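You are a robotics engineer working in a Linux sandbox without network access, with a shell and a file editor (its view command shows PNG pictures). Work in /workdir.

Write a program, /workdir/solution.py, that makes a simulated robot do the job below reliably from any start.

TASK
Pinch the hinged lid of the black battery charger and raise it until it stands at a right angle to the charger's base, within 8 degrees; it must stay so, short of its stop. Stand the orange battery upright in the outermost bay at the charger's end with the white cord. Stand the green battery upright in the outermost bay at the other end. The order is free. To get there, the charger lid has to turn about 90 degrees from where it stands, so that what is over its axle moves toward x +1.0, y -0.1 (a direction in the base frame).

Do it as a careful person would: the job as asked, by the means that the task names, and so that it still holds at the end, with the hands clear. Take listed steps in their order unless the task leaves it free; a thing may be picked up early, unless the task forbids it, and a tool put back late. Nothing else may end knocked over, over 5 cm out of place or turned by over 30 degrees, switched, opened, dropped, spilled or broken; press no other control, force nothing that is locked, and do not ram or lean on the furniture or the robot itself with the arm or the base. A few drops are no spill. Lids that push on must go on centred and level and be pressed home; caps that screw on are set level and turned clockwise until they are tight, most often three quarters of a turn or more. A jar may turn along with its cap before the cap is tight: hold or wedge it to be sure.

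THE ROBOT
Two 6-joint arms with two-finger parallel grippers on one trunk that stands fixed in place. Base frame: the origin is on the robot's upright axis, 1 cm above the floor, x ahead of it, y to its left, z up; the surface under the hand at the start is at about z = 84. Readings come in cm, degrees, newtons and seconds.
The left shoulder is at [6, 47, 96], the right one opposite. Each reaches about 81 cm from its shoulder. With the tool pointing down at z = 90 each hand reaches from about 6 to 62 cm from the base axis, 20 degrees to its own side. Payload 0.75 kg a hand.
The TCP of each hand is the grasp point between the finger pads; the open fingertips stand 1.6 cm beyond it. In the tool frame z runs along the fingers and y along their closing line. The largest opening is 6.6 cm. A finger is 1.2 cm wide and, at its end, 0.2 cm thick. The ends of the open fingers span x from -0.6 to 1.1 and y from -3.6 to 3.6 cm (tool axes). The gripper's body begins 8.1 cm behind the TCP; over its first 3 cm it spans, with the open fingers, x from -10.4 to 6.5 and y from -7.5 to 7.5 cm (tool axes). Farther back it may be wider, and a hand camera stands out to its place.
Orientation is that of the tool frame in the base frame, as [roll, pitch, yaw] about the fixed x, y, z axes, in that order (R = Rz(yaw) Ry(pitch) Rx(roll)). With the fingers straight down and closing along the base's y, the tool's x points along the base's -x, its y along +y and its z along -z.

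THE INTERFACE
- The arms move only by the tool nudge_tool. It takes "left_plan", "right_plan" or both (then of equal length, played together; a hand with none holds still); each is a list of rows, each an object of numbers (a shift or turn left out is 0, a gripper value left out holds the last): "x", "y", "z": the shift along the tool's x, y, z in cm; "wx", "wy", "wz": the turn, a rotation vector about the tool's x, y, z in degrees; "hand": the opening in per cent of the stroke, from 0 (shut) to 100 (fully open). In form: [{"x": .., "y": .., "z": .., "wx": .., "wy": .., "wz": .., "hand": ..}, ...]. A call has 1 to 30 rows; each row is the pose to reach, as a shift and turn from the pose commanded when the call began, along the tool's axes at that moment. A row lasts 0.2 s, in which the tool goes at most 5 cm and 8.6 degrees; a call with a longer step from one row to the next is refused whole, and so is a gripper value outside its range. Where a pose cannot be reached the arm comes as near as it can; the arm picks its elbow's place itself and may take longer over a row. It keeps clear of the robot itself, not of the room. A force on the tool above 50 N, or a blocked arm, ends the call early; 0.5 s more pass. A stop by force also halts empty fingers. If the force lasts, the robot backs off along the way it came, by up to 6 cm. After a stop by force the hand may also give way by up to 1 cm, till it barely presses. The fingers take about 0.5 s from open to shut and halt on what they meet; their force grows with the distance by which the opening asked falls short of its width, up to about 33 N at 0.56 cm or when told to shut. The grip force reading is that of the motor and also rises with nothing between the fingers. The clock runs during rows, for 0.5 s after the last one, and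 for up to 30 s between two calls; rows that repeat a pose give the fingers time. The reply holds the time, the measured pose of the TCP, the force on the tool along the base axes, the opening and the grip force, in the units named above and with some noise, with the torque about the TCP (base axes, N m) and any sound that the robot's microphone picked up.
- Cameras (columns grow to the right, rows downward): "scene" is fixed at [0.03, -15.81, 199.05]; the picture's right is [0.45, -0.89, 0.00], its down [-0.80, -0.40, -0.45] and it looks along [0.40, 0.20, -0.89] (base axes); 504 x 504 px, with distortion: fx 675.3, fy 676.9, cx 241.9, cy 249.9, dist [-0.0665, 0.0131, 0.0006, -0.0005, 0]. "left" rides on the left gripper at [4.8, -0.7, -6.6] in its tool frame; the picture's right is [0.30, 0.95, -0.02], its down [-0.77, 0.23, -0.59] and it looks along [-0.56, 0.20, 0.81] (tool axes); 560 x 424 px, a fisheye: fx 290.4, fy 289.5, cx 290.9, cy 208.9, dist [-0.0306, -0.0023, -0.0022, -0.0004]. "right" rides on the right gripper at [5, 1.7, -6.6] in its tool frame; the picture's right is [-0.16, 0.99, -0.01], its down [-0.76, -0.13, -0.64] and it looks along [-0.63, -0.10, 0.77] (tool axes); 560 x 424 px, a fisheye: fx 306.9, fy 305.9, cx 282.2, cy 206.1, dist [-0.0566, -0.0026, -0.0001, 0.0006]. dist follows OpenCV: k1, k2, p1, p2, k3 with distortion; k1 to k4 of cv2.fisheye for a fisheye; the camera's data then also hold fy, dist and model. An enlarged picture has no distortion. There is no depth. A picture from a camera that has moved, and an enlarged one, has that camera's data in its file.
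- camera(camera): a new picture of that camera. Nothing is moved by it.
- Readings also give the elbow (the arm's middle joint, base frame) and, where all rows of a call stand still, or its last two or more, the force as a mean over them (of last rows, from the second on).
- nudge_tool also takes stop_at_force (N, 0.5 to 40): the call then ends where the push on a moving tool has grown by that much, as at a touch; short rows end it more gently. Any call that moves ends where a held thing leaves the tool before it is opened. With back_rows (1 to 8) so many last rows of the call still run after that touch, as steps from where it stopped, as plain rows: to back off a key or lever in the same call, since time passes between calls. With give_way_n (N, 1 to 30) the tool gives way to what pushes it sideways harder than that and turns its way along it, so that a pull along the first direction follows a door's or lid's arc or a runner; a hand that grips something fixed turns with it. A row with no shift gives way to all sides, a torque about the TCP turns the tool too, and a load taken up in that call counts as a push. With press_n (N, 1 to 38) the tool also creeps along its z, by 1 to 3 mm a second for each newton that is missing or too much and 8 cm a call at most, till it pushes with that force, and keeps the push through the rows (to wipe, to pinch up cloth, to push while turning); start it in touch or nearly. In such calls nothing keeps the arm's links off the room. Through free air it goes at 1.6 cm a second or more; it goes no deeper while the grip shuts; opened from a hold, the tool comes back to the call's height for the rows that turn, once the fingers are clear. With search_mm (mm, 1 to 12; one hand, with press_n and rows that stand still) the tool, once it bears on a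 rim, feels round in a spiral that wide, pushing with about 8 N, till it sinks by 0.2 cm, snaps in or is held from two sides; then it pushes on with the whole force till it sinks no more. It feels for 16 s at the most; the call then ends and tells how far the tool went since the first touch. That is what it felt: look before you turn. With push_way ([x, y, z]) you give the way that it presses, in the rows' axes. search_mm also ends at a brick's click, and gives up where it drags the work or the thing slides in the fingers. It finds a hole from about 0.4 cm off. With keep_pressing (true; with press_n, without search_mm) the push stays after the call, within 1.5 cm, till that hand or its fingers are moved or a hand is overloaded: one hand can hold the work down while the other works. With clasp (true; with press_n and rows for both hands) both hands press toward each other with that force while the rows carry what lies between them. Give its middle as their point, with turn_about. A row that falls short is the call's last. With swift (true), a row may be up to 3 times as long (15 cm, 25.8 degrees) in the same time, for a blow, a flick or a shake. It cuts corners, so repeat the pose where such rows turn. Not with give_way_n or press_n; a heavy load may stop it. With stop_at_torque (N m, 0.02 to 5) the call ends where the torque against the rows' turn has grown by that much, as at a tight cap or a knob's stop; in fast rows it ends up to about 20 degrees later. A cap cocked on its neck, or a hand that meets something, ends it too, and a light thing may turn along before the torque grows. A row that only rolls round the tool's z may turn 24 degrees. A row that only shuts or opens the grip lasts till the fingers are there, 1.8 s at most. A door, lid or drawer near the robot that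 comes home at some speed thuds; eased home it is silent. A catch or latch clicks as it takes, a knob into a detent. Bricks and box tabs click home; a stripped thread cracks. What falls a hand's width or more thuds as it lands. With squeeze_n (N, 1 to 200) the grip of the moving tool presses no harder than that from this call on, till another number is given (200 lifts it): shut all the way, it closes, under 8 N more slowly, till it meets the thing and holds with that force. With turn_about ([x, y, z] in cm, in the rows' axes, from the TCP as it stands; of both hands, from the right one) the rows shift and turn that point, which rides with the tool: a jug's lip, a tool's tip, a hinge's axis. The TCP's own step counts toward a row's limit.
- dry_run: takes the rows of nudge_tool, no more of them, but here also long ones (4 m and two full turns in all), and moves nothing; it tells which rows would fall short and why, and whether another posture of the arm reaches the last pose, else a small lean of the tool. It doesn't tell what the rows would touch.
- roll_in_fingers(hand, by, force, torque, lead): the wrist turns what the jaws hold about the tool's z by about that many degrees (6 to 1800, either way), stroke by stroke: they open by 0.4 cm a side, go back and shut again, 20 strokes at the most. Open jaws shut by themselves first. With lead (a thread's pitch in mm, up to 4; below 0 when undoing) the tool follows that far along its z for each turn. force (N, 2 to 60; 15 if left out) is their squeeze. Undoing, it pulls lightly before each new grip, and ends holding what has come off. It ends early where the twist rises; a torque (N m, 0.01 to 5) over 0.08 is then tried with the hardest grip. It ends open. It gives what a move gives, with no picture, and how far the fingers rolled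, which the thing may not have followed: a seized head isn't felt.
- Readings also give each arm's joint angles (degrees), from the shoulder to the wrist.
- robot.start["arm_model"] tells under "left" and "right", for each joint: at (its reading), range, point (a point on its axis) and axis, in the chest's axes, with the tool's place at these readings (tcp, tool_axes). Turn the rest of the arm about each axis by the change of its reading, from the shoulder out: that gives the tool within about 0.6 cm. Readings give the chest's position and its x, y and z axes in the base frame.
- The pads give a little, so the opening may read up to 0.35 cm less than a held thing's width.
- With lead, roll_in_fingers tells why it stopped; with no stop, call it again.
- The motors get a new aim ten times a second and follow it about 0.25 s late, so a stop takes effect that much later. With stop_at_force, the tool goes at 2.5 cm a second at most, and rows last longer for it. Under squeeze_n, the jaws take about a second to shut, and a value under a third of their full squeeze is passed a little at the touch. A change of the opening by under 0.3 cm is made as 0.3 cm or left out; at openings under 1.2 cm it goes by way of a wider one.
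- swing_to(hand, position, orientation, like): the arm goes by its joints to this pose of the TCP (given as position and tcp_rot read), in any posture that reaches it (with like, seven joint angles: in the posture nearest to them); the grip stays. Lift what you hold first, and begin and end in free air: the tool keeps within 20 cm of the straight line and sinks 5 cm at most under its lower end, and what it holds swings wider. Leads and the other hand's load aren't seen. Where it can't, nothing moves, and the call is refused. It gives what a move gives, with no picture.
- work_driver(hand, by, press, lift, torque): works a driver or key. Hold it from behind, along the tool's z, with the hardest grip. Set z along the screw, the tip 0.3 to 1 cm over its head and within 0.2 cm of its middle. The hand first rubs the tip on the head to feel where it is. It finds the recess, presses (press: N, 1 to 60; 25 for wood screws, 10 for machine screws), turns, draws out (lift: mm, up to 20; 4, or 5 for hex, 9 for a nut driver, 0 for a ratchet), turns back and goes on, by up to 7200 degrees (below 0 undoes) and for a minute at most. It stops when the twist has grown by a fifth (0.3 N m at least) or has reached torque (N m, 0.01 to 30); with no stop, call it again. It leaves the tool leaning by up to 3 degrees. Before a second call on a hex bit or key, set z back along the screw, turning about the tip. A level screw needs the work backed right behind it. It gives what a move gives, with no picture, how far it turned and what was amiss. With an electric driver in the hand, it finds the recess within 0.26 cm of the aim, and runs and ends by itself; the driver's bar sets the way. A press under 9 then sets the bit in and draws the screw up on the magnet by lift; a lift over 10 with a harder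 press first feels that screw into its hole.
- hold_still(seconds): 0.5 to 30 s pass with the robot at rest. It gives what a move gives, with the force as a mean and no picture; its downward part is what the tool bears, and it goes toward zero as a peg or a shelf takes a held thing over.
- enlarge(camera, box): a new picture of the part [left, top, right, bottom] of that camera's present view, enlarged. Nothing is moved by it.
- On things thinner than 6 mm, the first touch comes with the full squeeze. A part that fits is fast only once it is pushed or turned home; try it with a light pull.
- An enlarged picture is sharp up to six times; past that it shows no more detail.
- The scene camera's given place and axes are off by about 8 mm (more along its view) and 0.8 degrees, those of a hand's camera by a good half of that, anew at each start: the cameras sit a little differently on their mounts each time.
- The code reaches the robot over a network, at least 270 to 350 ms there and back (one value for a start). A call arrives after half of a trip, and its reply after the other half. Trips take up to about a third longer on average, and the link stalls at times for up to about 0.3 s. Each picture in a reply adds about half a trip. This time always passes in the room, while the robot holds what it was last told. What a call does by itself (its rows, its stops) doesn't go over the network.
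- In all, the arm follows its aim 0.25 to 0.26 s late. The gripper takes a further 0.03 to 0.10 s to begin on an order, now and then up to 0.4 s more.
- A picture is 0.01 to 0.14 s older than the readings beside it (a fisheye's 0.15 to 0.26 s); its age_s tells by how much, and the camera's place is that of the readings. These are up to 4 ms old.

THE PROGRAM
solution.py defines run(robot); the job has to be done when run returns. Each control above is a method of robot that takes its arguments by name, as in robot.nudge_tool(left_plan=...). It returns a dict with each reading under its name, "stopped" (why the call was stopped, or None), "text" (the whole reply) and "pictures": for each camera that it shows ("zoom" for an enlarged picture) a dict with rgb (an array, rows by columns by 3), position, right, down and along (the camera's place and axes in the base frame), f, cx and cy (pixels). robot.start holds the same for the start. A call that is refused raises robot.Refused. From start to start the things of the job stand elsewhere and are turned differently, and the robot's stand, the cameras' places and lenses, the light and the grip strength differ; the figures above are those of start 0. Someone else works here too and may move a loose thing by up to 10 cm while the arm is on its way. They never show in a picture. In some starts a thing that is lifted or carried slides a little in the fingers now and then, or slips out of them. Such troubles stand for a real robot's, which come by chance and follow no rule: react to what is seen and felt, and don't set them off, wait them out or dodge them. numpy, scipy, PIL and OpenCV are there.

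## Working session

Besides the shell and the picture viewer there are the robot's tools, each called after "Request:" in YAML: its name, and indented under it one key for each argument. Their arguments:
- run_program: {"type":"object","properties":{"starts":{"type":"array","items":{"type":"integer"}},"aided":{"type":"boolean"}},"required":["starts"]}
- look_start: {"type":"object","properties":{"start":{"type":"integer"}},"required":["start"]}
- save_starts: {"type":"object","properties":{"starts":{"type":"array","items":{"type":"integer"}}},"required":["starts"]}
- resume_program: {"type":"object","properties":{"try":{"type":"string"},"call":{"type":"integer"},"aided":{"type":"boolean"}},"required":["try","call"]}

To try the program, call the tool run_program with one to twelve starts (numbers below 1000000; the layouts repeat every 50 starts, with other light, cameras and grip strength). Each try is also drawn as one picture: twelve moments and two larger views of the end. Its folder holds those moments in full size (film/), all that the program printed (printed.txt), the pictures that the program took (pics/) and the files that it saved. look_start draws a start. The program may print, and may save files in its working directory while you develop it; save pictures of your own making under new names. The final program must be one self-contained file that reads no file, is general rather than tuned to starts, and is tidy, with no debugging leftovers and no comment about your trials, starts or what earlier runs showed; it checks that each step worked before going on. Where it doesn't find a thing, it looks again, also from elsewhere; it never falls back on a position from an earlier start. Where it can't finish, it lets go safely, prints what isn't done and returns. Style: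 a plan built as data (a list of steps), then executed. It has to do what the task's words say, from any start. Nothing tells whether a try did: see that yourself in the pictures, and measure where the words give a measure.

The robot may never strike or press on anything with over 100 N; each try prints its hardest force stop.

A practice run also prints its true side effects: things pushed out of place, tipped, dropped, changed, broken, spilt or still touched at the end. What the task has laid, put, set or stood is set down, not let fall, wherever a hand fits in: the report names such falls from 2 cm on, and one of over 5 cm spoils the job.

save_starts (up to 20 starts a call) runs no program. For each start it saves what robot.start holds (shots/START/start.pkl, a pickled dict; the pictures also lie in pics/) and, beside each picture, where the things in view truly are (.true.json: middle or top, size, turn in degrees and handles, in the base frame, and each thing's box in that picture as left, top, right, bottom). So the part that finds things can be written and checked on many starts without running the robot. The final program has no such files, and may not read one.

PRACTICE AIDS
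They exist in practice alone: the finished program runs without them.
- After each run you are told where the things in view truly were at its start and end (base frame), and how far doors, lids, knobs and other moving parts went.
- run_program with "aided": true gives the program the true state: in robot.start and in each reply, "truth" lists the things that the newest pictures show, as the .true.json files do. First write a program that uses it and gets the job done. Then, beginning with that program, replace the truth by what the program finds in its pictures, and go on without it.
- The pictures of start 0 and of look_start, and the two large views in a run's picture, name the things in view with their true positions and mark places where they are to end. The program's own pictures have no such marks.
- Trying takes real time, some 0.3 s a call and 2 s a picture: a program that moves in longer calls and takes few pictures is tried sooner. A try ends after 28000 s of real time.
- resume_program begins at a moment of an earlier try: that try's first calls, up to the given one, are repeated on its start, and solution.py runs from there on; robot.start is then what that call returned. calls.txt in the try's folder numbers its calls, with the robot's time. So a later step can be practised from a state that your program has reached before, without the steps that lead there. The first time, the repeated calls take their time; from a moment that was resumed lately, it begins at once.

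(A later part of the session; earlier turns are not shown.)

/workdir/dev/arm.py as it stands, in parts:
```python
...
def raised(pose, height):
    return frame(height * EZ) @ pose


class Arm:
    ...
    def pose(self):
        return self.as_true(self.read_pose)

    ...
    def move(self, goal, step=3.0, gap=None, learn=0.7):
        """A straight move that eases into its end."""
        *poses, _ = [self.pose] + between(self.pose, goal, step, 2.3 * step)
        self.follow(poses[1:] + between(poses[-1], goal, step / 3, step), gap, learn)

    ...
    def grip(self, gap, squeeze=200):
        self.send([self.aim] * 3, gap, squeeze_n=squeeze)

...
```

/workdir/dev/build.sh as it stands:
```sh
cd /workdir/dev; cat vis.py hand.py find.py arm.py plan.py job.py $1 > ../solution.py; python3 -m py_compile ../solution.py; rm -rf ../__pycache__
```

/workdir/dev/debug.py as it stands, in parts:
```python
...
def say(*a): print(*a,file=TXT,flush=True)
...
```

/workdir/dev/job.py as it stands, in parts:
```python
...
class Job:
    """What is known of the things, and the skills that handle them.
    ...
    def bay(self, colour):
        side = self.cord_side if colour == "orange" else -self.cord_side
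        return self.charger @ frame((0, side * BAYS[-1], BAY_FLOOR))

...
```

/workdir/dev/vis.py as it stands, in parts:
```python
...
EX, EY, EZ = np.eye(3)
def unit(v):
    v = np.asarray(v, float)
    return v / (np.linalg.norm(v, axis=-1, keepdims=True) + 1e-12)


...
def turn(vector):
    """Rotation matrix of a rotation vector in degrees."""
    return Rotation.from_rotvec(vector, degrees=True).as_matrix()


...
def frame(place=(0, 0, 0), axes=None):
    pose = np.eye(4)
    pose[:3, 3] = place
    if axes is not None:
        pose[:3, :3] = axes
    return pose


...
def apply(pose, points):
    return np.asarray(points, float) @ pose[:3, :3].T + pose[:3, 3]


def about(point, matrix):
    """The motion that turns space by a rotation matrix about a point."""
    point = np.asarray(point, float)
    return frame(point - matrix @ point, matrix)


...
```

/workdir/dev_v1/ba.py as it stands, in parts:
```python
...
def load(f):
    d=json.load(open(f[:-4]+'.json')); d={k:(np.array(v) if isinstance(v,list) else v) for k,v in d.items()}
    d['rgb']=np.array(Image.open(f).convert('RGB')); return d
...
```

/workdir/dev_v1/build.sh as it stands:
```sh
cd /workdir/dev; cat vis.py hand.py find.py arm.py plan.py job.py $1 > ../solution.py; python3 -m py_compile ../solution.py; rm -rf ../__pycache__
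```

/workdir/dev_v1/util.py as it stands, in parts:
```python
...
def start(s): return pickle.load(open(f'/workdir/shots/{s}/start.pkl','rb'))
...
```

```bash
cd /workdir/dev && cat > mkfaults.py <<'E'
import sys,pickle
table=eval(sys.argv[1])
keys={round(pickle.load(open(f'/workdir/shots/{s}/start.pkl','rb'))['pictures']['scene']['f'],1):v for s,v in table.items()}
assert len(keys)==len(table)
open('/workdir/dev/faults.py','w').write('\nTABLE=%r\n'%keys+'''
F=[]
def fault(name):
    for f in F:
        if f[0]==name: F.remove(f);say('FAULT',f);return f
def drop(arm,tilt,axis):
    if tilt:
        b=arm.pose@arm.held
        ax=unit(arm.pose[:3,axis]*[1,1,0])
        arm.move(about(apply(b,3*EZ),turn(tilt*ax))@arm.pose,1.5)
    p=arm.pose
    arm.grip(4.0);arm.move(raised(p,3));arm.grip(0,30)
_approach=Job.approach
def approach(self,arm,colour):
    f=fault('front_'+colour)
    if f: drop(arm,*f[1:])
    _approach(self,arm,colour)
    f=fault('deck_'+colour)
    if f: drop(arm,*f[1:])
Job.approach=approach
_pick=Job.pick
def pick(self,arm,colour,transfer):
    f=fault('stale_'+colour)
    if f: self.batteries[colour]=frame(f[1])@self.batteries[colour]
    _pick(self,arm,colour,transfer)
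    f=fault('lift_'+colour)
    if f: arm.move(raised(arm.pose,2));drop(arm,*f[1:])
Job.pick=pick
_place=Job.place
def place(self,colour):
    f=fault('bay_'+colour)
    if f: self.bay=lambda c:Job.bay(self,c)@frame((0,f[1],0))
    try: _place(self,colour)
    finally:
        if f: del self.bay
_swing=Job.swing_lid
def swing(self,arm,angles):
    f=fault('lid');lin=np.linspace
    if f: np.linspace=lambda a,b,n,**k: lin(a,f[1] if np.ndim(b)==0 and abs(b-90)==0.5 else b,n,**k)
    try: _swing(self,arm,angles)
    finally: np.linspace=lin
    if f: self.lid=90.5
Job.swing_lid=swing
_choose=choose_lid_grips
def choose_lid_grips(*a):
    f=fault('stale_charger')
    if f: STATE['job'].charger=frame(f[1])@STATE['job'].charger
    return _choose(*a)
PLAN=[s._replace(action=place) if s.arguments else s for s in PLAN]
_run2=run
def run(robot):
    F.extend(TABLE.get(round(robot.start['pictures']['scene']['f'],1),[]))
    _run2(robot)
''')
E
python3 mkfaults.py "{1:[('front_orange',35,1),('lid',78)],2:[('front_green',-25,1),('lid',97)],4:[('lift_orange',30,0),('bay_green',-2.4)],5:[('lift_green',-30,0),('stale_orange',(4,-4,0))],6:[('deck_orange',0,0),('stale_charger',(-5,5,0))],7:[('deck_green',25,0),('lid',45)],9:[('lift_orange',35,1),('lift_green',-25,1)],11:[('front_orange',0,0),('front_green',0,0),('stale_green',(-2,1.5,0))]}" && sh build.sh "debug.py faults.py"
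```

```text
(no output)
```

Request:
run_program:
  starts: [1,2,4,5,6,7,9,11]

```text
start 1: the program ran to its end; ended at 591 s after 312 calls; force stops 0; side effects: none; picture: runs/015_start1/film.png
truly, at the start (base frame, cm): charger lid middle [48.1, 4.4, 92.0], turned to -0.0 degrees (shut 0.0, open 100.0); rechargeable battery middle [35.3, 15.2, 87.3], turned 2.0 degrees; first charger bay top [46.9, 7.9, 86.0], turned -86.0 degrees; rechargeable battery middle [42.0, -14.4, 87.3], turned 69.0 degrees; fourth charger bay top [47.4, 0.7, 86.0], turned -86.0 degrees; battery charger middle [47.2, 4.3, 88.2], turned -86.0 degrees; battery charger cord middle [50.6, -0.1, 88.1]; battery charger plug middle [53.7, -5.3, 87.0], turned -86.0 degrees; torch switch middle [62.9, -7.7, 89.6], slid to 0.0 (shut 0.0, open 0.8); linen napkin middle [66.2, 18.7, 84.9], its own corners [[51.6, 29.3, 84.9], [55.7, 4.0, 84.9], [80.8, 8.3, 84.9], [76.6, 33.1, 84.9]], 98% lying open; torch crank middle [65.4, -2.3, 91.3], turned to 0.0 degrees (shut 0.0, open 360.0); dynamo torch middle [64.9, -5.7, 87.3], turned -135.0 degrees
truly, at the end (base frame, cm): charger lid middle [50.8, 4.5, 94.8], turned to 86.7 degrees (shut 0.0, open 100.0); rechargeable battery middle [46.9, 7.7, 88.5], turned 13.0 degrees; first charger bay top [46.9, 7.8, 86.0], turned -86.0 degrees; rechargeable battery middle [47.4, 0.6, 88.5], turned -1.0 degrees; fourth charger bay top [47.4, 0.6, 86.0], turned -86.0 degrees; first charger contact middle [49.7, 8.0, 95.7], slid to -0.0 (shut 0.0, open 0.4); second charger contact middle [49.9, 5.6, 95.7], slid to -0.0 (shut 0.0, open 0.4); third charger contact middle [50.1, 3.2, 95.7], slid to -0.0 (shut 0.0, open 0.4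); battery charger middle [47.2, 4.2, 88.2], turned -86.0 degrees; soap flaker crank middle [65.1, -32.6, 94.6], turned to 0.0 degrees (shut 0.0, open 360.0); fourth charger contact middle [50.2, 0.8, 95.7], slid to -0.0 (shut 0.0, open 0.4); battery charger plug middle [53.9, -5.3, 87.0], turned -85.0 degrees; battery charger cord middle [50.7, -0.3, 88.1]
truly, parts that move: charger lid turns from 0 (shut) to 100 (open) degrees: -0 at the start, -0 to 86.9 on the way, 86.7 at the end; torch switch slides from 0 (shut) to 8 (open) mm: 0 at the start, 0 to 0 on the way, 0 at the end; torch crank turns from 0 (shut) to 360 (open) degrees: 0 at the start, 0 to 0 on the way, 0 at the end; soap flaker crank turns from 0 (shut) to 360 (open) degrees: 0 at the start, 0 to 0 on the way, 0 at the end; first charger contact slides from 0 (shut) to 4 (open) mm: -0 at the start, -0 to -0 on the way, -0 at the end; third charger contact slides from 0 (shut) to 4 (open) mm: -0 at the start, -0 to -0 on the way, -0 at the end; stain spray trigger turns from 0 (shut) to 18 (open) degrees: -0 at the start, -0 to -0 on the way, -0 at the end; second charger contact slides from 0 (shut) to 4 (open) mm: -0 at the start, -0 to -0 on the way, -0 at the end
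Trouble: the charger is not where it was
lid 86.9 wall 1482

start 2: the program ran to its end; ended at 465 s after 261 calls; force stops 0; side effects: none; picture: runs/015_start2/film.png
truly, at the start (base frame, cm): charger lid middle [49.1, 3.7, 91.6], turned to -0.0 degrees (shut 0.0, open 100.0); rechargeable battery middle [34.5, 19.5, 87.0], turned 142.0 degrees; first charger bay top [48.3, 7.3, 85.6], turned -92.0 degrees; rechargeable battery middle [35.7, -11.9, 87.0], turned -62.0 degrees; fourth charger bay top [48.1, 0.1, 85.6], turned -92.0 degrees; battery charger middle [48.2, 3.7, 87.9], turned -92.0 degrees; battery charger cord middle [51.1, -1.0, 87.7]; battery charger plug middle [53.8, -6.4, 86.6], turned -92.0 degrees; torch switch middle [61.9, -14.5, 89.3], slid to 0.0 (shut 0.0, open 0.8); torch crank middle [65.1, -9.5, 90.9], turned to 0.0 degrees (shut 0.0, open 360.0); dynamo torch middle [64.2, -12.8, 86.9], turned -142.0 degrees
truly, at the end (base frame, cm): charger lid middle [52.7, 3.1, 94.4], turned to 89.6 degrees (shut 0.0, open 100.0); rechargeable battery middle [49.2, 6.9, 88.2], turned -65.0 degrees; first charger bay top [49.2, 6.9, 85.6], turned -93.0 degrees; rechargeable battery middle [48.8, -0.4, 88.2], turned -68.0 degrees; fourth charger bay top [48.8, -0.3, 85.6], turned -93.0 degrees; soap flaker crank middle [62.3, -34.7, 94.2], turned to 0.0 degrees (shut 0.0, open 360.0); first charger contact middle [52.2, 6.7, 95.4], slid to -0.0 (shut 0.0, open 0.4); second charger contact middle [52.0, 4.3, 95.4], slid to -0.0 (shut 0.0, open 0.4); third charger contact middle [51.9, 1.9, 95.4], slid to -0.0 (shut 0.0, open 0.4); fourth charger contact middle [51.8, -0.5, 95.4], slid to -0.0 (shut 0.0, open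 0.4); battery charger plug middle [54.9, -7.3, 86.5], turned -93.0 degrees; battery charger middle [49.0, 3.3, 87.9], turned -93.0 degrees; torch switch middle [61.9, -14.5, 89.3], slid to 0.0 (shut 0.0, open 0.8); battery charger cord middle [51.9, -1.7, 87.3]
truly, parts that move: charger lid turns from 0 (shut) to 100 (open) degrees: -0 at the start, -0 to 89.7 on the way, 89.6 at the end; torch switch slides from 0 (shut) to 8 (open) mm: 0 at the start, 0 to 0 on the way, 0 at the end; torch crank turns from 0 (shut) to 360 (open) degrees: 0 at the start, 0 to 0 on the way, 0 at the end; soap flaker crank turns from 0 (shut) to 360 (open) degrees: 0 at the start, 0 to 0 on the way, 0 at the end; flake drawer slides from 0 (shut) to 80 (open) mm: 0 at the start, 0 to 0 on the way, 0 at the end; fourth charger contact slides from 0 (shut) to 4 (open) mm: -0 at the start, -0 to -0 on the way, -0 at the end; third charger contact slides from 0 (shut) to 4 (open) mm: -0 at the start, -0 to -0 on the way, -0 at the end; second charger contact slides from 0 (shut) to 4 (open) mm: -0 at the start, -0 to -0 on the way, -0 at the end
Trouble: the green battery is not where it was
lid 89.5 wall 1249

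start 4: the program ran to its end; ended at 673 s after 397 calls; force stops 0; side effects: none; picture: runs/015_start4/film.png
truly, at the start (base frame, cm): charger lid middle [46.1, 2.4, 91.3], turned to -0.0 degrees (shut 0.0, open 100.0); rechargeable battery middle [32.8, 21.2, 86.6], turned 94.0 degrees; first charger bay top [45.0, 6.0, 85.3], turned -88.0 degrees; rechargeable battery middle [29.3, -14.8, 86.6], turned -60.0 degrees; fourth charger bay top [45.3, -1.2, 85.3], turned -88.0 degrees; battery charger cord middle [48.4, -2.2, 87.4]; battery charger middle [45.1, 2.4, 87.5], turned -88.0 degrees; battery charger plug middle [51.4, -7.4, 86.2], turned -88.0 degrees; torch crank middle [59.7, -5.9, 90.6], turned to 0.0 degrees (shut 0.0, open 360.0); torch switch middle [62.2, -11.3, 88.9], slid to 0.0 (shut 0.0, open 0.8); dynamo torch middle [62.0, -8.4, 86.6], turned -84.0 degrees
truly, at the end (base frame, cm): charger lid middle [49.0, 2.3, 94.1], turned to 91.1 degrees (shut 0.0, open 100.0); rechargeable battery middle [45.0, 5.7, 87.8], turned 113.0 degrees; first charger bay top [45.1, 5.8, 85.3], turned -88.0 degrees; rechargeable battery middle [45.2, -1.5, 87.8], turned -179.0 degrees; fourth charger bay top [45.3, -1.4, 85.3], turned -88.0 degrees; first charger contact middle [48.2, 5.9, 95.0], slid to -0.0 (shut 0.0, open 0.4); second charger contact middle [48.2, 3.5, 95.0], slid to -0.0 (shut 0.0, open 0.4); soap flaker crank middle [61.9, -35.0, 93.9], turned to 0.0 degrees (shut 0.0, open 360.0); fourth charger contact middle [48.4, -1.3, 95.0], slid to -0.0 (shut 0.0, open 0.4); third charger contact middle [48.3, 1.1, 95.0], slid to -0.0 (shut 0.0, open 0.4); battery charger plug middle [51.7, -7.5, 86.2], turned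 -87.0 degrees; battery charger middle [45.2, 2.2, 87.5], turned -88.0 degrees; battery charger cord middle [48.5, -2.4, 87.3]; torch switch middle [62.2, -11.3, 88.9], slid to 0.0 (shut 0.0, open 0.8); torch crank middle [59.7, -5.9, 90.6], turned to 0.0 degrees (shut 0.0, open 360.0); scrubbing brush middle [53.1, 63.2, 86.0], turned -15.0 degrees
truly, parts that move: charger lid turns from 0 (shut) to 100 (open) degrees: -0 at the start, -0 to 91.1 on the way, 91.1 at the end; torch crank turns from 0 (shut) to 360 (open) degrees: 0 at the start, 0 to 0 on the way, 0 at the end; torch switch slides from 0 (shut) to 8 (open) mm: 0 at the start, 0 to 0 on the way, 0 at the end; soap flaker crank turns from 0 (shut) to 360 (open) degrees: 0 at the start, 0 to 0 on the way, 0 at the end; stain spray trigger turns from 0 (shut) to 18 (open) degrees: -0 at the start, -0 to -0 on the way, -0 at the end; first charger contact slides from 0 (shut) to 4 (open) mm: -0 at the start, -0 to -0 on the way, -0 at the end; second charger contact slides from 0 (shut) to 4 (open) mm: -0 at the start, -0 to -0 on the way, -0 at the end; third charger contact slides from 0 (shut) to 4 (open) mm: -0 at the start, -0 to -0 on the way, -0 at the end
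Trouble: the orange battery is not where it was
lid 90.5 wall 1658

start 5: the program ran to its end; ended at 448 s after 256 calls; force stops 0; side effects: none; picture: runs/015_start5/film.png
truly, at the start (base frame, cm): charger lid middle [50.1, 1.3, 92.8], turned to -0.0 degrees (shut 0.0, open 100.0); rechargeable battery middle [49.9, 17.5, 88.1], turned 112.0 degrees; first charger bay top [49.5, 5.0, 86.8], turned -96.0 degrees; rechargeable battery middle [29.3, -7.2, 88.1], turned 174.0 degrees; fourth charger bay top [48.8, -2.2, 86.8], turned -96.0 degrees; battery charger cord middle [51.7, -3.6, 88.8]; battery charger middle [49.1, 1.4, 89.0], turned -96.0 degrees; battery charger plug middle [53.9, -9.2, 87.7], turned -97.0 degrees; torch crank middle [62.2, -8.6, 92.0], turned to 0.0 degrees (shut 0.0, open 360.0); torch switch middle [66.7, -12.5, 90.4], slid to 0.0 (shut 0.0, open 0.8); dynamo torch middle [65.3, -10.0, 88.1], turned -61.0 degrees
truly, at the end (base frame, cm): charger lid middle [53.0, 0.8, 95.5], turned to 91.5 degrees (shut 0.0, open 100.0); rechargeable battery middle [49.5, 4.7, 89.3], turned 107.0 degrees; first charger bay top [49.6, 4.8, 86.8], turned -96.0 degrees; rechargeable battery middle [48.8, -2.4, 89.3], turned 131.0 degrees; fourth charger bay top [48.8, -2.4, 86.8], turned -96.0 degrees; first charger contact middle [52.7, 4.5, 96.5], slid to -0.0 (shut 0.0, open 0.4); fourth charger contact middle [51.9, -2.7, 96.5], slid to -0.0 (shut 0.0, open 0.4); battery charger plug middle [54.6, -9.7, 87.7], turned -96.0 degrees; second charger contact middle [52.4, 2.1, 96.5], slid to -0.0 (shut 0.0, open 0.4); battery charger cord middle [51.9, -4.0, 88.4]; third charger contact middle [52.2, -0.3,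 96.5], slid to -0.0 (shut 0.0, open 0.4); battery charger middle [49.2, 1.2, 89.0], turned -96.0 degrees; torch crank middle [62.2, -8.6, 92.0], turned to 0.0 degrees (shut 0.0, open 360.0)
truly, parts that move: charger lid turns from 0 (shut) to 100 (open) degrees: -0 at the start, -0 to 91.5 on the way, 91.5 at the end; torch crank turns from 0 (shut) to 360 (open) degrees: 0 at the start, 0 to 0 on the way, 0 at the end; torch switch slides from 0 (shut) to 8 (open) mm: 0 at the start, 0 to 0 on the way, 0 at the end; fourth charger contact slides from 0 (shut) to 4 (open) mm: -0 at the start, -0 to -0 on the way, -0 at the end; second charger contact slides from 0 (shut) to 4 (open) mm: -0 at the start, -0 to -0 on the way, -0 at the end; soap flaker crank turns from 0 (shut) to 360 (open) degrees: 0 at the start, 0 to 0 on the way, 0 at the end; first charger contact slides from 0 (shut) to 4 (open) mm: -0 at the start, -0 to -0 on the way, -0 at the end; third charger contact slides from 0 (shut) to 4 (open) mm: -0 at the start, -0 to -0 on the way, -0 at the end
Trouble: the orange battery has moved
Trouble: the green battery is not where it was
lid 91.3 wall 1103

start 6: the program ran to its end; ended at 534 s after 305 calls; force stops 0; side effects: none; picture: runs/015_start6/film.png
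truly, at the start (base frame, cm): charger lid middle [45.1, 1.0, 92.0], turned to -0.0 degrees (shut 0.0, open 100.0); rechargeable battery middle [40.9, 26.5, 87.3], turned -166.0 degrees; first charger bay top [44.1, 4.5, 86.0], turned -89.0 degrees; rechargeable battery middle [32.1, -12.6, 87.3], turned -178.0 degrees; battery charger cord middle [47.3, -3.7, 88.1]; battery charger middle [44.1, 0.9, 88.2], turned -89.0 degrees; battery charger plug middle [50.2, -9.0, 86.9], turned -89.0 degrees; torch switch middle [59.1, -11.4, 89.6], slid to 0.0 (shut 0.0, open 0.8); torch crank middle [60.9, -5.8, 91.3], turned to 0.0 degrees (shut 0.0, open 360.0); dynamo torch middle [60.8, -9.2, 87.3], turned -128.0 degrees; soap flaker crank middle [60.1, -36.8, 94.6], turned to 0.0 degrees (shut 0.0, open 360.0)
truly, at the end (base frame, cm): charger lid middle [48.0, 0.9, 94.8], turned to 89.1 degrees (shut 0.0, open 100.0); rechargeable battery middle [44.3, 4.4, 88.5], turned 160.0 degrees; first charger bay top [44.2, 4.4, 86.0], turned -89.0 degrees; rechargeable battery middle [44.3, -2.7, 88.5], turned -151.0 degrees; fourth charger bay top [44.4, -2.8, 86.0], turned -89.0 degrees; first charger contact middle [47.2, 4.5, 95.7], slid to -0.0 (shut 0.0, open 0.4); soap flaker crank middle [60.1, -36.8, 94.6], turned to 0.0 degrees (shut 0.0, open 360.0); fourth charger contact middle [47.3, -2.7, 95.7], slid to -0.0 (shut 0.0, open 0.4); second charger contact middle [47.2, 2.1, 95.7], slid to -0.0 (shut 0.0, open 0.4); battery charger plug middle [50.6, -9.2, 86.9], turned -89.0 degrees; third charger contact middle [47.3, -0.3, 95.7], slid to -0.0 (shut 0.0, open 0.4); battery charger cord middle [47.5, -3.8, 87.9]; battery charger middle [44.3, 0.8, 88.2],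 turned -89.0 degrees; torch switch middle [59.1, -11.4, 89.6], slid to 0.0 (shut 0.0, open 0.8); dynamo torch middle [60.8, -9.2, 87.3], turned -128.0 degrees
truly, parts that move: charger lid turns from 0 (shut) to 100 (open) degrees: -0 at the start, -0 to 89.1 on the way, 89.1 at the end; torch switch slides from 0 (shut) to 8 (open) mm: 0 at the start, 0 to 0 on the way, 0 at the end; torch crank turns from 0 (shut) to 360 (open) degrees: 0 at the start, 0 to 0 on the way, 0 at the end; soap flaker crank turns from 0 (shut) to 360 (open) degrees: 0 at the start, 0 to 0 on the way, 0 at the end; peg jaw turns from 0 (shut) to 20 (open) degrees: -0 at the start, -0 to -0 on the way, -0 at the end; peg jaw turns from 0 (shut) to 20 (open) degrees: -0 at the start, -0 to -0 on the way, -0 at the end; peg jaw turns from 0 (shut) to 20 (open) degrees: -0 at the start, -0 to -0 on the way, -0 at the end; peg jaw turns from 0 (shut) to 20 (open) degrees: -0 at the start, -0 to -0 on the way, -0 at the end
Trouble: the charger is not where it was
Trouble: the orange battery is not where it was
lid 89.2 wall 1331

start 7: the program ran to its end; ended at 670 s after 381 calls; force stops 0; side effects: none; picture: runs/015_start7/film.png
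truly, at the start (base frame, cm): charger lid middle [46.6, 7.6, 92.8], turned to -0.0 degrees (shut 0.0, open 100.0); rechargeable battery middle [29.7, 12.2, 88.1], turned -96.0 degrees; first charger bay top [45.5, 11.2, 86.8], turned -88.0 degrees; rechargeable battery middle [32.0, -4.1, 88.1], turned -109.0 degrees; fourth charger bay top [45.8, 4.0, 86.8], turned -88.0 degrees; battery charger middle [45.6, 7.6, 89.0], turned -88.0 degrees; battery charger cord middle [48.9, 3.1, 88.9]; battery charger plug middle [51.9, -2.2, 87.7], turned -88.0 degrees; torch crank middle [61.8, -6.4, 92.0], turned to 0.0 degrees (shut 0.0, open 360.0); linen napkin middle [65.1, 21.3, 85.7], its own corners [[50.9, 32.4, 85.6], [54.2, 7.1, 85.6], [79.3, 10.5, 85.6], [76.0, 35.4, 85.6]], 98% lying open; soap flaker crank middle [62.3, -29.8, 95.4], turned to 0.0 degrees (shut 0.0, open 360.0); dynamo torch middle [65.2, -6.5, 88.1], turned -37.0 degrees; torch switch middle [67.5, -8.2, 90.4], slid to 0.0 (shut 0.0, open 0.8)
truly, at the end (base frame, cm): charger lid middle [49.5, 7.8, 95.6], turned to 89.7 degrees (shut 0.0, open 100.0); rechargeable battery middle [45.6, 11.2, 89.3], turned -87.0 degrees; first charger bay top [45.7, 11.3, 86.8], turned -88.0 degrees; rechargeable battery middle [45.8, 4.0, 89.3], turned -72.0 degrees; fourth charger bay top [45.9, 4.1, 86.8], turned -88.0 degrees; first charger contact middle [48.7, 11.3, 96.5], slid to -0.0 (shut 0.0, open 0.4); second charger contact middle [48.7, 8.9, 96.5], slid to -0.0 (shut 0.0, open 0.4); third charger contact middle [48.8, 6.5, 96.5], slid to -0.0 (shut 0.0, open 0.4); battery charger middle [45.8, 7.7, 89.0], turned -88.0 degrees; soap flaker crank middle [62.3, -29.8, 95.4], turned to 0.0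 degrees (shut 0.0, open 360.0); fourth charger contact middle [48.9, 4.1, 96.5], slid to -0.0 (shut 0.0, open 0.4); battery charger cord middle [48.9, 3.0, 88.2]; battery charger plug middle [52.2, -2.3, 87.6], turned -91.0 degrees; linen napkin middle [65.1, 21.3, 85.7], its own corners [[50.9, 32.4, 85.6], [54.2, 7.1, 85.6], [79.3, 10.5, 85.6], [76.0, 35.4, 85.6]], 98% lying open
truly, parts that move: charger lid turns from 0 (shut) to 100 (open) degrees: -0 at the start, -0 to 89.8 on the way, 89.7 at the end; torch crank turns from 0 (shut) to 360 (open) degrees: 0 at the start, 0 to 0 on the way, 0 at the end; soap flaker crank turns from 0 (shut) to 360 (open) degrees: 0 at the start, 0 to 0 on the way, 0 at the end; torch switch slides from 0 (shut) to 8 (open) mm: 0 at the start, 0 to 0 on the way, 0 at the end; stain spray trigger turns from 0 (shut) to 18 (open) degrees: -0 at the start, -0 to -0 on the way, -0 at the end; first charger contact slides from 0 (shut) to 4 (open) mm: -0 at the start, -0 to -0 on the way, -0 at the end; second charger contact slides from 0 (shut) to 4 (open) mm: -0 at the start, -0 to -0 on the way, -0 at the end; third charger contact slides from 0 (shut) to 4 (open) mm: -0 at the start, -0 to -0 on the way, -0 at the end
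Trouble: the green battery is not where it was
lid 89.7 wall 1717

start 9: the program ran to its end; ended at 584 s after 297 calls; force stops 0; side effects: none; picture: runs/015_start9/film.png
truly, at the start (base frame, cm): charger lid middle [47.8, 7.2, 92.3], turned to -0.0 degrees (shut 0.0, open 100.0); rechargeable battery middle [44.0, 25.0, 87.6], turned -55.0 degrees; rechargeable battery middle [33.8, -8.0, 87.6], turned 147.0 degrees; fourth charger bay top [46.4, 3.7, 86.3], turned -96.0 degrees; battery charger cord middle [49.4, 2.3, 88.4]; battery charger plug middle [51.5, -3.3, 87.3], turned -97.0 degrees; battery charger middle [46.8, 7.3, 88.5], turned -96.0 degrees; torch switch middle [62.8, -8.4, 89.9], slid to 0.0 (shut 0.0, open 0.8); torch crank middle [64.7, -2.7, 91.6], turned to 0.0 degrees (shut 0.0, open 360.0); dynamo torch middle [64.5, -6.1, 87.6], turned -129.0 degrees; soap flaker crank middle [57.7, -32.2, 94.9], turned to 0.0 degrees (shut 0.0, open 360.0)
truly, at the end (base frame, cm): charger lid middle [50.6, 6.8, 95.1], turned to 88.8 degrees (shut 0.0, open 100.0); rechargeable battery middle [47.3, 10.7, 88.8], turned 151.0 degrees; first charger bay top [47.4, 10.8, 86.3], turned -97.0 degrees; rechargeable battery middle [46.5, 3.6, 88.8], turned -114.0 degrees; fourth charger bay top [46.5, 3.7, 86.3], turned -97.0 degrees; soap flaker crank middle [57.7, -32.2, 94.9], turned to 0.0 degrees (shut 0.0, open 360.0); first charger contact middle [50.3, 10.4, 96.1], slid to -0.0 (shut 0.0, open 0.4); second charger contact middle [50.0, 8.1, 96.1], slid to -0.0 (shut 0.0, open 0.4); third charger contact middle [49.7, 5.7, 96.1], slid to -0.0 (shut 0.0, open 0.4); battery charger middle [46.9, 7.2, 88.5], turned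 -97.0 degrees; fourth charger contact middle [49.4, 3.3, 96.1], slid to -0.0 (shut 0.0, open 0.4); battery charger plug middle [51.8, -3.5, 87.3], turned -96.0 degrees; battery charger cord middle [49.5, 2.1, 88.3]; flake drawer middle [65.5, -33.1, 87.8], slid to 0.0 (shut 0.0, open 8.0)
truly, parts that move: charger lid turns from 0 (shut) to 100 (open) degrees: -0 at the start, -0 to 88.9 on the way, 88.8 at the end; torch switch slides from 0 (shut) to 8 (open) mm: 0 at the start, 0 to 0 on the way, 0 at the end; torch crank turns from 0 (shut) to 360 (open) degrees: 0 at the start, 0 to 0 on the way, 0 at the end; soap flaker crank turns from 0 (shut) to 360 (open) degrees: 0 at the start, 0 to 0 on the way, 0 at the end; flake drawer slides from 0 (shut) to 80 (open) mm: 0 at the start, 0 to 0 on the way, 0 at the end; fourth charger contact slides from 0 (shut) to 4 (open) mm: -0 at the start, -0 to -0 on the way, -0 at the end; second charger contact slides from 0 (shut) to 4 (open) mm: -0 at the start, -0 to -0 on the way, -0 at the end; third charger contact slides from 0 (shut) to 4 (open) mm: -0 at the start, -0 to -0 on the way, -0 at the end
Trouble: the orange battery is not where it was
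Trouble: the green battery is not where it was
lid 90.3 wall 1405

start 11: the program ran to its end; ended at 684 s after 384 calls; force stops 1, the hardest at 50 N; side effects: none; picture: runs/015_start11/film.png
truly, at the start (base frame, cm): charger lid middle [47.7, 4.5, 92.5], turned to -0.0 degrees (shut 0.0, open 100.0); rechargeable battery middle [29.7, 23.4, 87.9], turned -104.0 degrees; rechargeable battery middle [34.6, -11.8, 87.9], turned 50.0 degrees; battery charger middle [46.7, 4.6, 88.8], turned -96.0 degrees; battery charger cord middle [49.2, -0.2, 88.5]; battery charger plug middle [51.6, -5.5, 87.5], turned -94.0 degrees; torch crank middle [58.8, -10.3, 91.8], turned to 0.0 degrees (shut 0.0, open 360.0); torch switch middle [59.6, -16.2, 90.2], slid to 0.0 (shut 0.0, open 0.8); dynamo torch middle [60.2, -13.4, 87.8], turned -102.0 degrees; soap flaker crank middle [57.6, -34.9, 95.1], turned to 0.0 degrees (shut 0.0, open 360.0)
truly, at the end (base frame, cm): charger lid middle [51.0, 3.9, 95.3], turned to 88.2 degrees (shut 0.0, open 100.0); rechargeable battery middle [47.9, 8.1, 89.1], turned 121.0 degrees; first charger bay top [47.9, 8.0, 86.5], turned -99.0 degrees; rechargeable battery middle [46.7, 0.9, 89.1], turned 176.0 degrees; fourth charger bay top [46.8, 0.9, 86.5], turned -99.0 degrees; soap flaker crank middle [57.6, -34.9, 95.1], turned to 0.0 degrees (shut 0.0, open 360.0); first charger contact middle [50.8, 7.5, 96.3], slid to -0.0 (shut 0.0, open 0.4); second charger contact middle [50.4, 5.2, 96.3], slid to -0.0 (shut 0.0, open 0.4); third charger contact middle [50.0, 2.8, 96.3], slid to -0.0 (shut 0.0, open 0.4); battery charger middle [47.4, 4.5, 88.8], turned -99.0 degrees; torch switch middle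 [59.6, -16.2, 90.2], slid to 0.0 (shut 0.0, open 0.8); fourth charger contact middle [49.6, 0.4, 96.3], slid to -0.0 (shut 0.0, open 0.4); battery charger plug middle [51.8, -5.7, 87.5], turned -94.0 degrees; torch crank middle [58.8, -10.3, 91.8], turned to 0.0 degrees (shut 0.0, open 360.0); dynamo torch middle [60.2, -13.4, 87.8], turned -102.0 degrees; battery charger cord middle [49.7, -0.5, 88.7]
truly, parts that move: charger lid turns from 0 (shut) to 100 (open) degrees: -0 at the start, -0 to 88.2 on the way, 88.2 at the end; torch crank turns from 0 (shut) to 360 (open) degrees: 0 at the start, 0 to 0 on the way, 0 at the end; torch switch slides from 0 (shut) to 8 (open) mm: 0 at the start, 0 to 0 on the way, 0 at the end; soap flaker crank turns from 0 (shut) to 360 (open) degrees: 0 at the start, 0 to 0 on the way, 0 at the end; flake drawer slides from 0 (shut) to 80 (open) mm: 0 at the start, 0 to 0 on the way, 0 at the end; fourth charger contact slides from 0 (shut) to 4 (open) mm: -0 at the start, -0 to -0 on the way, -0 at the end; third charger contact slides from 0 (shut) to 4 (open) mm: -0 at the start, -0 to -0 on the way, -0 at the end; second charger contact slides from 0 (shut) to 4 (open) mm: -0 at the start, -0 to -0 on the way, -0 at the end
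Trouble: the orange battery is not where it was
Trouble: the green battery is not where it was
Trouble: the left arm was stopped: stopped in row 1 (left hand): the force on the tool passed its limit at 50 N (the readings are from after the stop); the commanded pose is now the measured one
lid 88.3 wall 1647
```

```bash
cd /workdir; for s in 1 2 4 5 6 7 9 11; do echo "== $s"; grep 'FAULT\|TROUBLE\|FOUND\|PLAN\|PICKED\|SURVEY' runs/015_start$s/trace.txt | sed 's/ cord -1.*//; s/SURVEY t \([0-9.]*\) .*yaw/SURVEY \1 yaw/' | tail -n +4 | cut -c1-110; done
```

```text
== 1
FAULT ('lid', 78)
SURVEY 94.7 yaw 4.2 lid 77.9
FOUND t 106.1 orange [ -6.42 -18.3   -0.07] [0. 0. 1.]
FOUND t 108.9 green [-11.38  11.54  -0.02] [0. 0. 1.]
SURVEY 171.0 yaw 4.2 lid 87.5
FOUND t 182.2 orange [ -6.46 -18.33  -0.05] [0. 0. 1.]
PLAN right cost 1.42 1.44 True [ 0.37  0.34 -0.87] [-6.3 -3.6  4.2] [-0.  0.  1.]
PICKED right 1.26 [44. 27. 98. -7. 24.  9.] [-0.67 -1.26  0.15]
FAULT ('front_orange', 35, 1)
TROUBLE t 219.7 the charger is not where it was
SURVEY 238.3 yaw 4.2 lid 87.1
FOUND t 246.1 orange [-9.45 -6.36  0.82] [0.87 0.48 0.  ]
PLAN right cost 0.61 1.44 False [0.94 0.   0.34] [-11.18 -10.13   0.72] [-1.    0.07  0.  ]
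PICKED right 1.26 [ 57.  49.  62. -13.  52.  32.] [-0.77 -1.29  0.19]
SURVEY 299.6 yaw 4.2 lid 86.9
FOUND t 306.9 orange [-10.92 -10.08   0.86] [-1.    0.07  0.  ]
PLAN right cost 0.23 1.44 True [ 0.86  0.   -0.52] [-6.3 -3.6  4.2] [-0.  0.  1.]
PICKED right 1.22 [ 68.  38.  85. -37.  50. -88.] [-0.72 -1.5  -0.06]
SURVEY 442.1 yaw 4.2 lid 86.9 orange[-0.02 -3.65  1.07] [-0.   -0.01  1.  ]
FOUND t 449.6 green [-11.19  11.76  -0.09] [0. 0. 1.]
PLAN left cost 1.31 1.44 True [ 0.33 -0.38 -0.87] [-6.3  3.6  4.2] [0. 0. 1.]
PICKED left 1.22 [-48.  19. 109.   1.  23.   0.] [-0.94 -0.5   0.25]
SURVEY 581.1 yaw 4.2 lid 86.9 orange[-0.02 -3.66  1.08] [-0. -0.  1.] green[-0.03  3.51  1.14] [0. 0. 1.]
== 2
FAULT ('lid', 97)
SURVEY 111.5 yaw -1.3 lid 90.2
FOUND t 119.2 orange [-12.65 -15.8   -0.02] [0. 0. 1.]
PLAN right cost 1.50 1.44 True [ 0.32  0.38 -0.87] [-6.3 -3.6  4.2] [ 0. -0.  1.]
PICKED right 1.26 [ 49.  24. 104.   3.  24.   1.] [0.41 1.17 0.71]
SURVEY 208.1 yaw -1.3 lid 90.0 orange[-0.04 -3.63  1.14] [ 0.01 -0.    1.  ]
FOUND t 218.1 green [-15.04  15.77  -0.17] [0. 0. 1.]
PLAN left cost 1.29 1.44 True [ 0.28 -0.25 -0.93] [-6.3  3.6  4.2] [-0. -0.  1.]
PICKED left 1.26 [-44.  15. 113.  -0.  28.   1.] [0.36 1.68 0.3 ]
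FAULT ('front_green', -25, 1)
TROUBLE t 258.6 the green battery is not where it was
SURVEY 279.1 yaw -1.3 lid 89.7 orange[-0.04 -3.63  1.13] [ 0.01 -0.    1.  ]
FOUND t 286.6 green [-6.43  4.07  0.71] [-0.96  0.29  0.  ]
PLAN left cost 0.68 1.44 True [ 0.86  0.   -0.52] [-6.3  3.6  4.2] [-0.  0.  1.]
PICKED left 1.26 [-57.  36.  89.  32.  36. 122.] [0.73 1.83 0.5 ]
SURVEY 455.1 yaw -1.3 lid 89.5 orange[-0.03 -3.63  1.13] [ 0.01 -0.    1.  ] green[0.02 3.62 1.17] [0.02 0.01 
== 4
SURVEY 103.8 yaw 2.6 lid 90.3
FOUND t 115.9 orange [-16.77 -16.51  -0.15] [0. 0. 1.]
PLAN right cost 1.38 1.44 True [ 0.4   0.3  -0.87] [-6.3 -3.6  4.2] [-0. -0.  1.]
PICKED right 1.22 [ 59.  16. 116. -30.  25.  52.] [-0.67  0.23  1.03]
FAULT ('lift_orange', 30, 0)
TROUBLE t 162.2 the orange battery is not where it was
SURVEY 187.8 yaw 2.6 lid 90.3
FOUND t 199.6 orange [-16.49 -17.59   0.55] [-0.6  0.8  0. ]
PLAN right cost 0.26 1.44 True [ 0.86  0.   -0.52] [-6.3 -3.6  4.2] [-0.  0.  1.]
PICKED right 1.25 [ 72.  40.  84. -29.  76. -42.] [-0.61  0.4   0.75]
SURVEY 326.1 yaw 2.6 lid 90.3 orange[-0.07 -3.62  1.11] [-0.01 -0.01  1.  ]
FAULT ('bay_green', -2.4)
FOUND t 333.9 green [-11.68  19.06  -0.09] [0. 0. 1.]
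PLAN left cost 1.25 1.44 True [ 0.3  -0.4  -0.87] [-6.3  1.2  4.2] [ 0. -0.  1.]
PICKED left 1.16 [-36.  14. 119. -31.  26.  41.] [-1.43  0.11  1.02]
SURVEY 462.0 yaw 2.6 lid 90.3 orange[-0.05 -3.61  1.09] [-0.02 -0.01  1.  ] green[-0.    1.22  1.15] [-0.03  0
FOUND t 462.0 green [-0.11  1.25  1.15] [0. 0. 1.]
PLAN left cost 1.91 1.44 True [ 0.39 -0.31 -0.87] [-6.3  3.6  4.2] [ 0. -0.  1.]
PICKED left 1.25 [-46.  43.  69.  -3.  40.  -7.] [-0.73 -0.35  0.57]
SURVEY 663.1 yaw 2.6 lid 90.5 orange[-0.06 -3.63  1.12] [-0.01 -0.01  1.  ] green[-0.01  3.55  1.16] [-0.02  0
== 5
SURVEY 97.4 yaw -6.3 lid 90.8
FOUND t 109.2 orange [-19.06 -10.77  -0.16] [0. 0. 1.]
PLAN right cost 1.42 1.44 True [ 0.26  0.43 -0.87] [-6.3 -3.6  4.2] [ 0. -0.  1.]
FAULT ('stale_orange', (4, -4, 0))
TROUBLE t 117.9 the orange battery has moved
SURVEY 133.1 yaw -6.3 lid 91.0
FOUND t 144.7 orange [-19.05 -10.75  -0.02] [0. 0. 1.]
PLAN right cost 1.42 1.44 True [ 0.26  0.43 -0.87] [-6.3 -3.6  4.2] [ 0. -0.  1.]
PICKED right 1.22 [ 60.  23. 101.  -1.  28.   2.] [-0.33 -0.64 -0.4 ]
SURVEY 246.0 yaw -6.3 lid 91.1 orange[-0.03 -3.59  1.11] [-0.01 -0.    1.  ]
FOUND t 253.5 green [-0.94 16.31 -0.09] [0. 0. 1.]
PLAN left cost 1.42 1.44 True [ 0.41 -0.28 -0.87] [-6.3  3.6  4.2] [-0. -0.  1.]
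PICKED left 1.26 [-32.  33.  86.  -7.  31.   7.] [ 0.11 -0.86 -0.82]
FAULT ('lift_green', -30, 0)
TROUBLE t 295.5 the green battery is not where it was
SURVEY 315.7 yaw -6.3 lid 91.2 orange[-0.03 -3.58  1.12] [-0.01 -0.01  1.  ]
FOUND t 323.1 green [-0.   17.63 -0.09] [0. 0. 1.]
PLAN left cost 1.43 1.44 True [ 0.42 -0.27 -0.87] [-6.3  3.6  4.2] [ 0. -0.  1.]
PICKED left 1.26 [-30.  33.  86.  -8.  31.   8.] [ 0.03 -0.85 -0.82]
SURVEY 438.1 yaw -6.3 lid 91.3 orange[-0.04 -3.59  1.12] [-0.01 -0.    1.  ] green[0.01 3.55 1.17] [-0.01 -0. 
== 6
FAULT ('stale_charger', (-5, 5, 0))
TROUBLE t 32.4 the charger is not where it was
SURVEY 61.8 yaw 1.0 lid -0.0
FOUND t 68.9 orange [-12.2  -13.05  -0.23] [0. 0. 1.]
FOUND t 72.5 green [-2.7  25.85 -0.19] [0. 0. 1.]
SURVEY 142.9 yaw 1.0 lid 90.0
FOUND t 155.1 orange [-12.44 -13.9   -0.22] [0. 0. 1.]
PLAN right cost 1.40 1.44 True [ 0.23  0.3  -0.93] [-6.3 -3.6  4.2] [-0.  0.  1.]
PICKED right 1.25 [ 55.  22. 104.  -5.  31.   7.] [-0.02 -1.26 -0.09]
FAULT ('deck_orange', 0, 0)
TROUBLE t 215.0 the orange battery is not where it was
SURVEY 239.0 yaw 1.0 lid 89.7
FOUND t 250.9 orange [-21.7   -5.56   0.43] [ 0.67 -0.75  0.  ]
PLAN right cost 0.33 1.44 True [ 0.86  0.   -0.52] [-6.3 -3.6  4.2] [-0. -0.  1.]
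PICKED right 1.25 [52. 36. 90. 36. 57. 76.] [ 0.86 -0.44  0.89]
SURVEY 385.5 yaw 1.0 lid 89.4 orange[-0.05 -3.6   1.15] [-0.01  0.01  1.  ]
FOUND t 392.9 green [-2.88 25.91 -0.13] [0. 0. 1.]
PLAN left cost 1.31 1.44 True [ 0.49 -0.1  -0.87] [-6.3  3.6  4.2] [ 0. -0.  1.]
PICKED left 1.25 [-36.  16. 115.  30.  25. -48.] [-0.42  0.5   0.18]
SURVEY 524.2 yaw 1.0 lid 89.2 orange[-0.04 -3.6   1.14] [-0.01  0.01  1.  ] green[0.03 3.64 1.16] [ 0.01 -0.  
== 7
FAULT ('lid', 45)
SURVEY 94.7 yaw 2.6 lid 44.6
FOUND t 106.2 orange [-14.32 -11.4   -0.12] [0. 0. 1.]
FOUND t 108.9 green [-16.05   4.76  -0.05] [0. 0. 1.]
SURVEY 175.9 yaw 2.6 lid 90.2
FOUND t 183.4 orange [-14.2  -11.41  -0.04] [0. 0. 1.]
PLAN left cost 1.46 1.44 True [ 0.24 -0.44 -0.87] [-6.3 -3.6  4.2] [-0. -0.  1.]
PICKED left 1.25 [-63.  41.  72.  -1.  37.  -3.] [ 2.18 -0.47 -0.62]
SURVEY 322.5 yaw 2.6 lid 89.9 orange[-0.05 -3.65  1.24] [-0.   -0.01  1.  ]
FOUND t 330.0 green [-16.12   4.89  -0.09] [0. 0. 1.]
PLAN left cost 1.29 1.44 True [ 0.29 -0.4  -0.87] [-6.3  3.6  4.2] [0. 0. 1.]
PICKED left 1.25 [-55.  16. 112.  -3.  22.  -1.] [ 1.77 -0.55 -0.54]
FAULT ('deck_green', 25, 0)
TROUBLE t 412.2 the green battery is not where it was
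SURVEY 436.1 yaw 2.6 lid 89.8 orange[-0.05 -3.64  1.23] [-0.   -0.01  1.  ]
FOUND t 443.7 green [-6.83  4.67  0.83] [-0.94 -0.34  0.  ]
PLAN left cost 0.26 1.44 True [ 0.86  0.   -0.52] [-6.3  3.6  4.2] [-0. -0.  1.]
PICKED left 1.25 [-64.  40.  81.  36.  63.  73.] [ 2.3  -0.67  0.1 ]
SURVEY 659.6 yaw 2.6 lid 89.7 green[-0.08  3.57  1.21] [-0.   -0.01  1.  ] orange[-0.05 -3.65  1.24] [-0.   -0
== 9
SURVEY 92.7 yaw -6.1 lid 90.5
FOUND t 100.3 orange [-11.14 -17.06  -0.02] [0. 0. 1.]
PLAN left cost 1.45 1.44 True [ 0.22 -0.45 -0.87] [-6.3 -3.6  4.2] [-0. -0.  1.]
PICKED left 1.25 [-62.  47.  63.  -6.  36.   7.] [-0.84 -0.41 -0.78]
FAULT ('lift_orange', 35, 1)
TROUBLE t 148.8 the orange battery is not where it was
SURVEY 174.7 yaw -6.1 lid 90.3
FOUND t 182.5 orange [-14.17 -10.49   0.86] [ 0.53 -0.85  0.  ]
PLAN right cost 0.28 1.44 True [ 0.86  0.   -0.52] [-6.3 -3.6  4.2] [0. 0. 1.]
PICKED right 1.24 [46. 38. 83. 38. 51. 93.] [-0.8   0.24 -0.59]
SURVEY 302.0 yaw -6.1 lid 90.1 orange[-0.02 -3.57  1.18] [ 0.   -0.02  1.  ]
FOUND t 309.7 green [-4.91 17.39 -0.05] [0. 0. 1.]
PLAN left cost 1.27 1.44 True [ 0.32 -0.19 -0.93] [-6.3  3.6  4.2] [0. 0. 1.]
PICKED left 1.24 [-28.  20. 104.  -8.  30.   8.] [-1.06  0.01 -0.55]
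FAULT ('lift_green', -25, 1)
TROUBLE t 349.7 the green battery is not where it was
SURVEY 376.0 yaw -6.1 lid 90.2 orange[-0.05 -3.61  1.22] [ 0.02 -0.01  1.  ]
FOUND t 383.7 green [-5.71 16.62  0.82] [-0.86  0.52  0.  ]
PLAN left cost 0.60 1.44 False [1. 0. 0.] [-11.53  19.08   0.72] [-0.81 -0.59  0.  ]
PICKED left 1.24 [-30.  29.  92.  -4.  55.   9.] [-1.16  0.61 -0.22]
SURVEY 431.5 yaw -6.1 lid 90.2 orange[-0.03 -3.61  1.21] [ 0.01 -0.    1.  ]
FOUND t 443.2 green [-11.56  18.5    0.63] [-0.84 -0.54  0.  ]
PLAN left cost 0.25 1.44 True [ 0.86  0.   -0.52] [-6.3  3.6  4.2] [-0.  0.  1.]
PICKED left 1.24 [-53.  22. 111.  37.  51.  74.] [-0.91 -0.43  0.34]
SURVEY 574.4 yaw -6.1 lid 90.3 green[-0.02  3.55  1.14] [-0.02 -0.01  1.  ] orange[-0.02 -3.58  1.19] [ 0.01 -
== 11
SURVEY 116.1 yaw -6.4 lid 89.8
FOUND t 123.5 orange [-10.31 -17.9   -0.02] [0. 0. 1.]
PLAN right cost 1.51 1.44 True [ 0.38  0.33 -0.87] [-6.3 -3.6  4.2] [-0.  0.  1.]
PICKED right 1.25 [ 54.  22. 105. -21.  25.  26.] [ 1.13  0.55 -0.06]
FAULT ('front_orange', 0, 0)
TROUBLE t 163.2 the orange battery is not where it was
SURVEY 184.9 yaw -6.4 lid 89.4
FOUND t 192.5 orange [-7.73 -3.9   0.68] [-0.89 -0.46  0.  ]
PLAN left cost 0.33 1.44 True [ 0.86  0.   -0.52] [-6.3 -3.6  4.2] [ 0. -0.  1.]
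PICKED left 1.23 [-69.  56.  52.  34.  74.  82.] [ 1.1   0.56 -0.33]
SURVEY 357.1 yaw -6.4 lid 88.9 orange[-0.02 -3.6   1.16] [-0.01  0.    1.  ]
FOUND t 380.8 green [-19.37  17.16  -0.  ] [0. 0. 1.]
PLAN left cost 1.21 1.44 True [ 0.46 -0.2  -0.87] [-6.3  3.6  4.2] [-0.  0.  1.]
FAULT ('stale_green', (-2, 1.5, 0))
PICKED left 1.25 [-52.   4. 127.  32.  26. -54.] [-1.21  2.53 -0.15]
FAULT ('front_green', 0, 0)
TROUBLE t 415.6 the green battery is not where it was
SURVEY 436.7 yaw -6.4 lid 88.6 orange[-0.02 -3.61  1.15] [-0.01  0.01  1.  ]
FOUND t 444.3 green [-5.64  2.59  0.73] [-1.    0.06  0.  ]
PLAN left cost 0.29 1.44 True [ 0.86  0.   -0.52] [-6.3  3.6  4.2] [0. 0. 1.]
TROUBLE t 471.7 the left arm was stopped: stopped in row 1 (left hand): the force on the tool passed its limit
SURVEY 489.1 yaw -6.4 lid 88.5 orange[-0.01 -3.59  1.12] [-0.02  0.    1.  ]
FOUND t 497.0 green [-5.3   3.01  0.68] [-1.    0.05  0.  ]
PLAN left cost 0.31 1.44 True [ 0.86  0.   -0.52] [-6.3  3.6  4.2] [0. 0. 1.]
PICKED left 1.23 [-58.  36.  90.  40.  38. 107.] [ 0.37  0.31 -0.09]
SURVEY 674.0 yaw -6.4 lid 88.3 orange[-0.02 -3.62  1.15] [-0.01  0.01  1.  ] green[-0.02  3.68  1.16] [-0.01  
```

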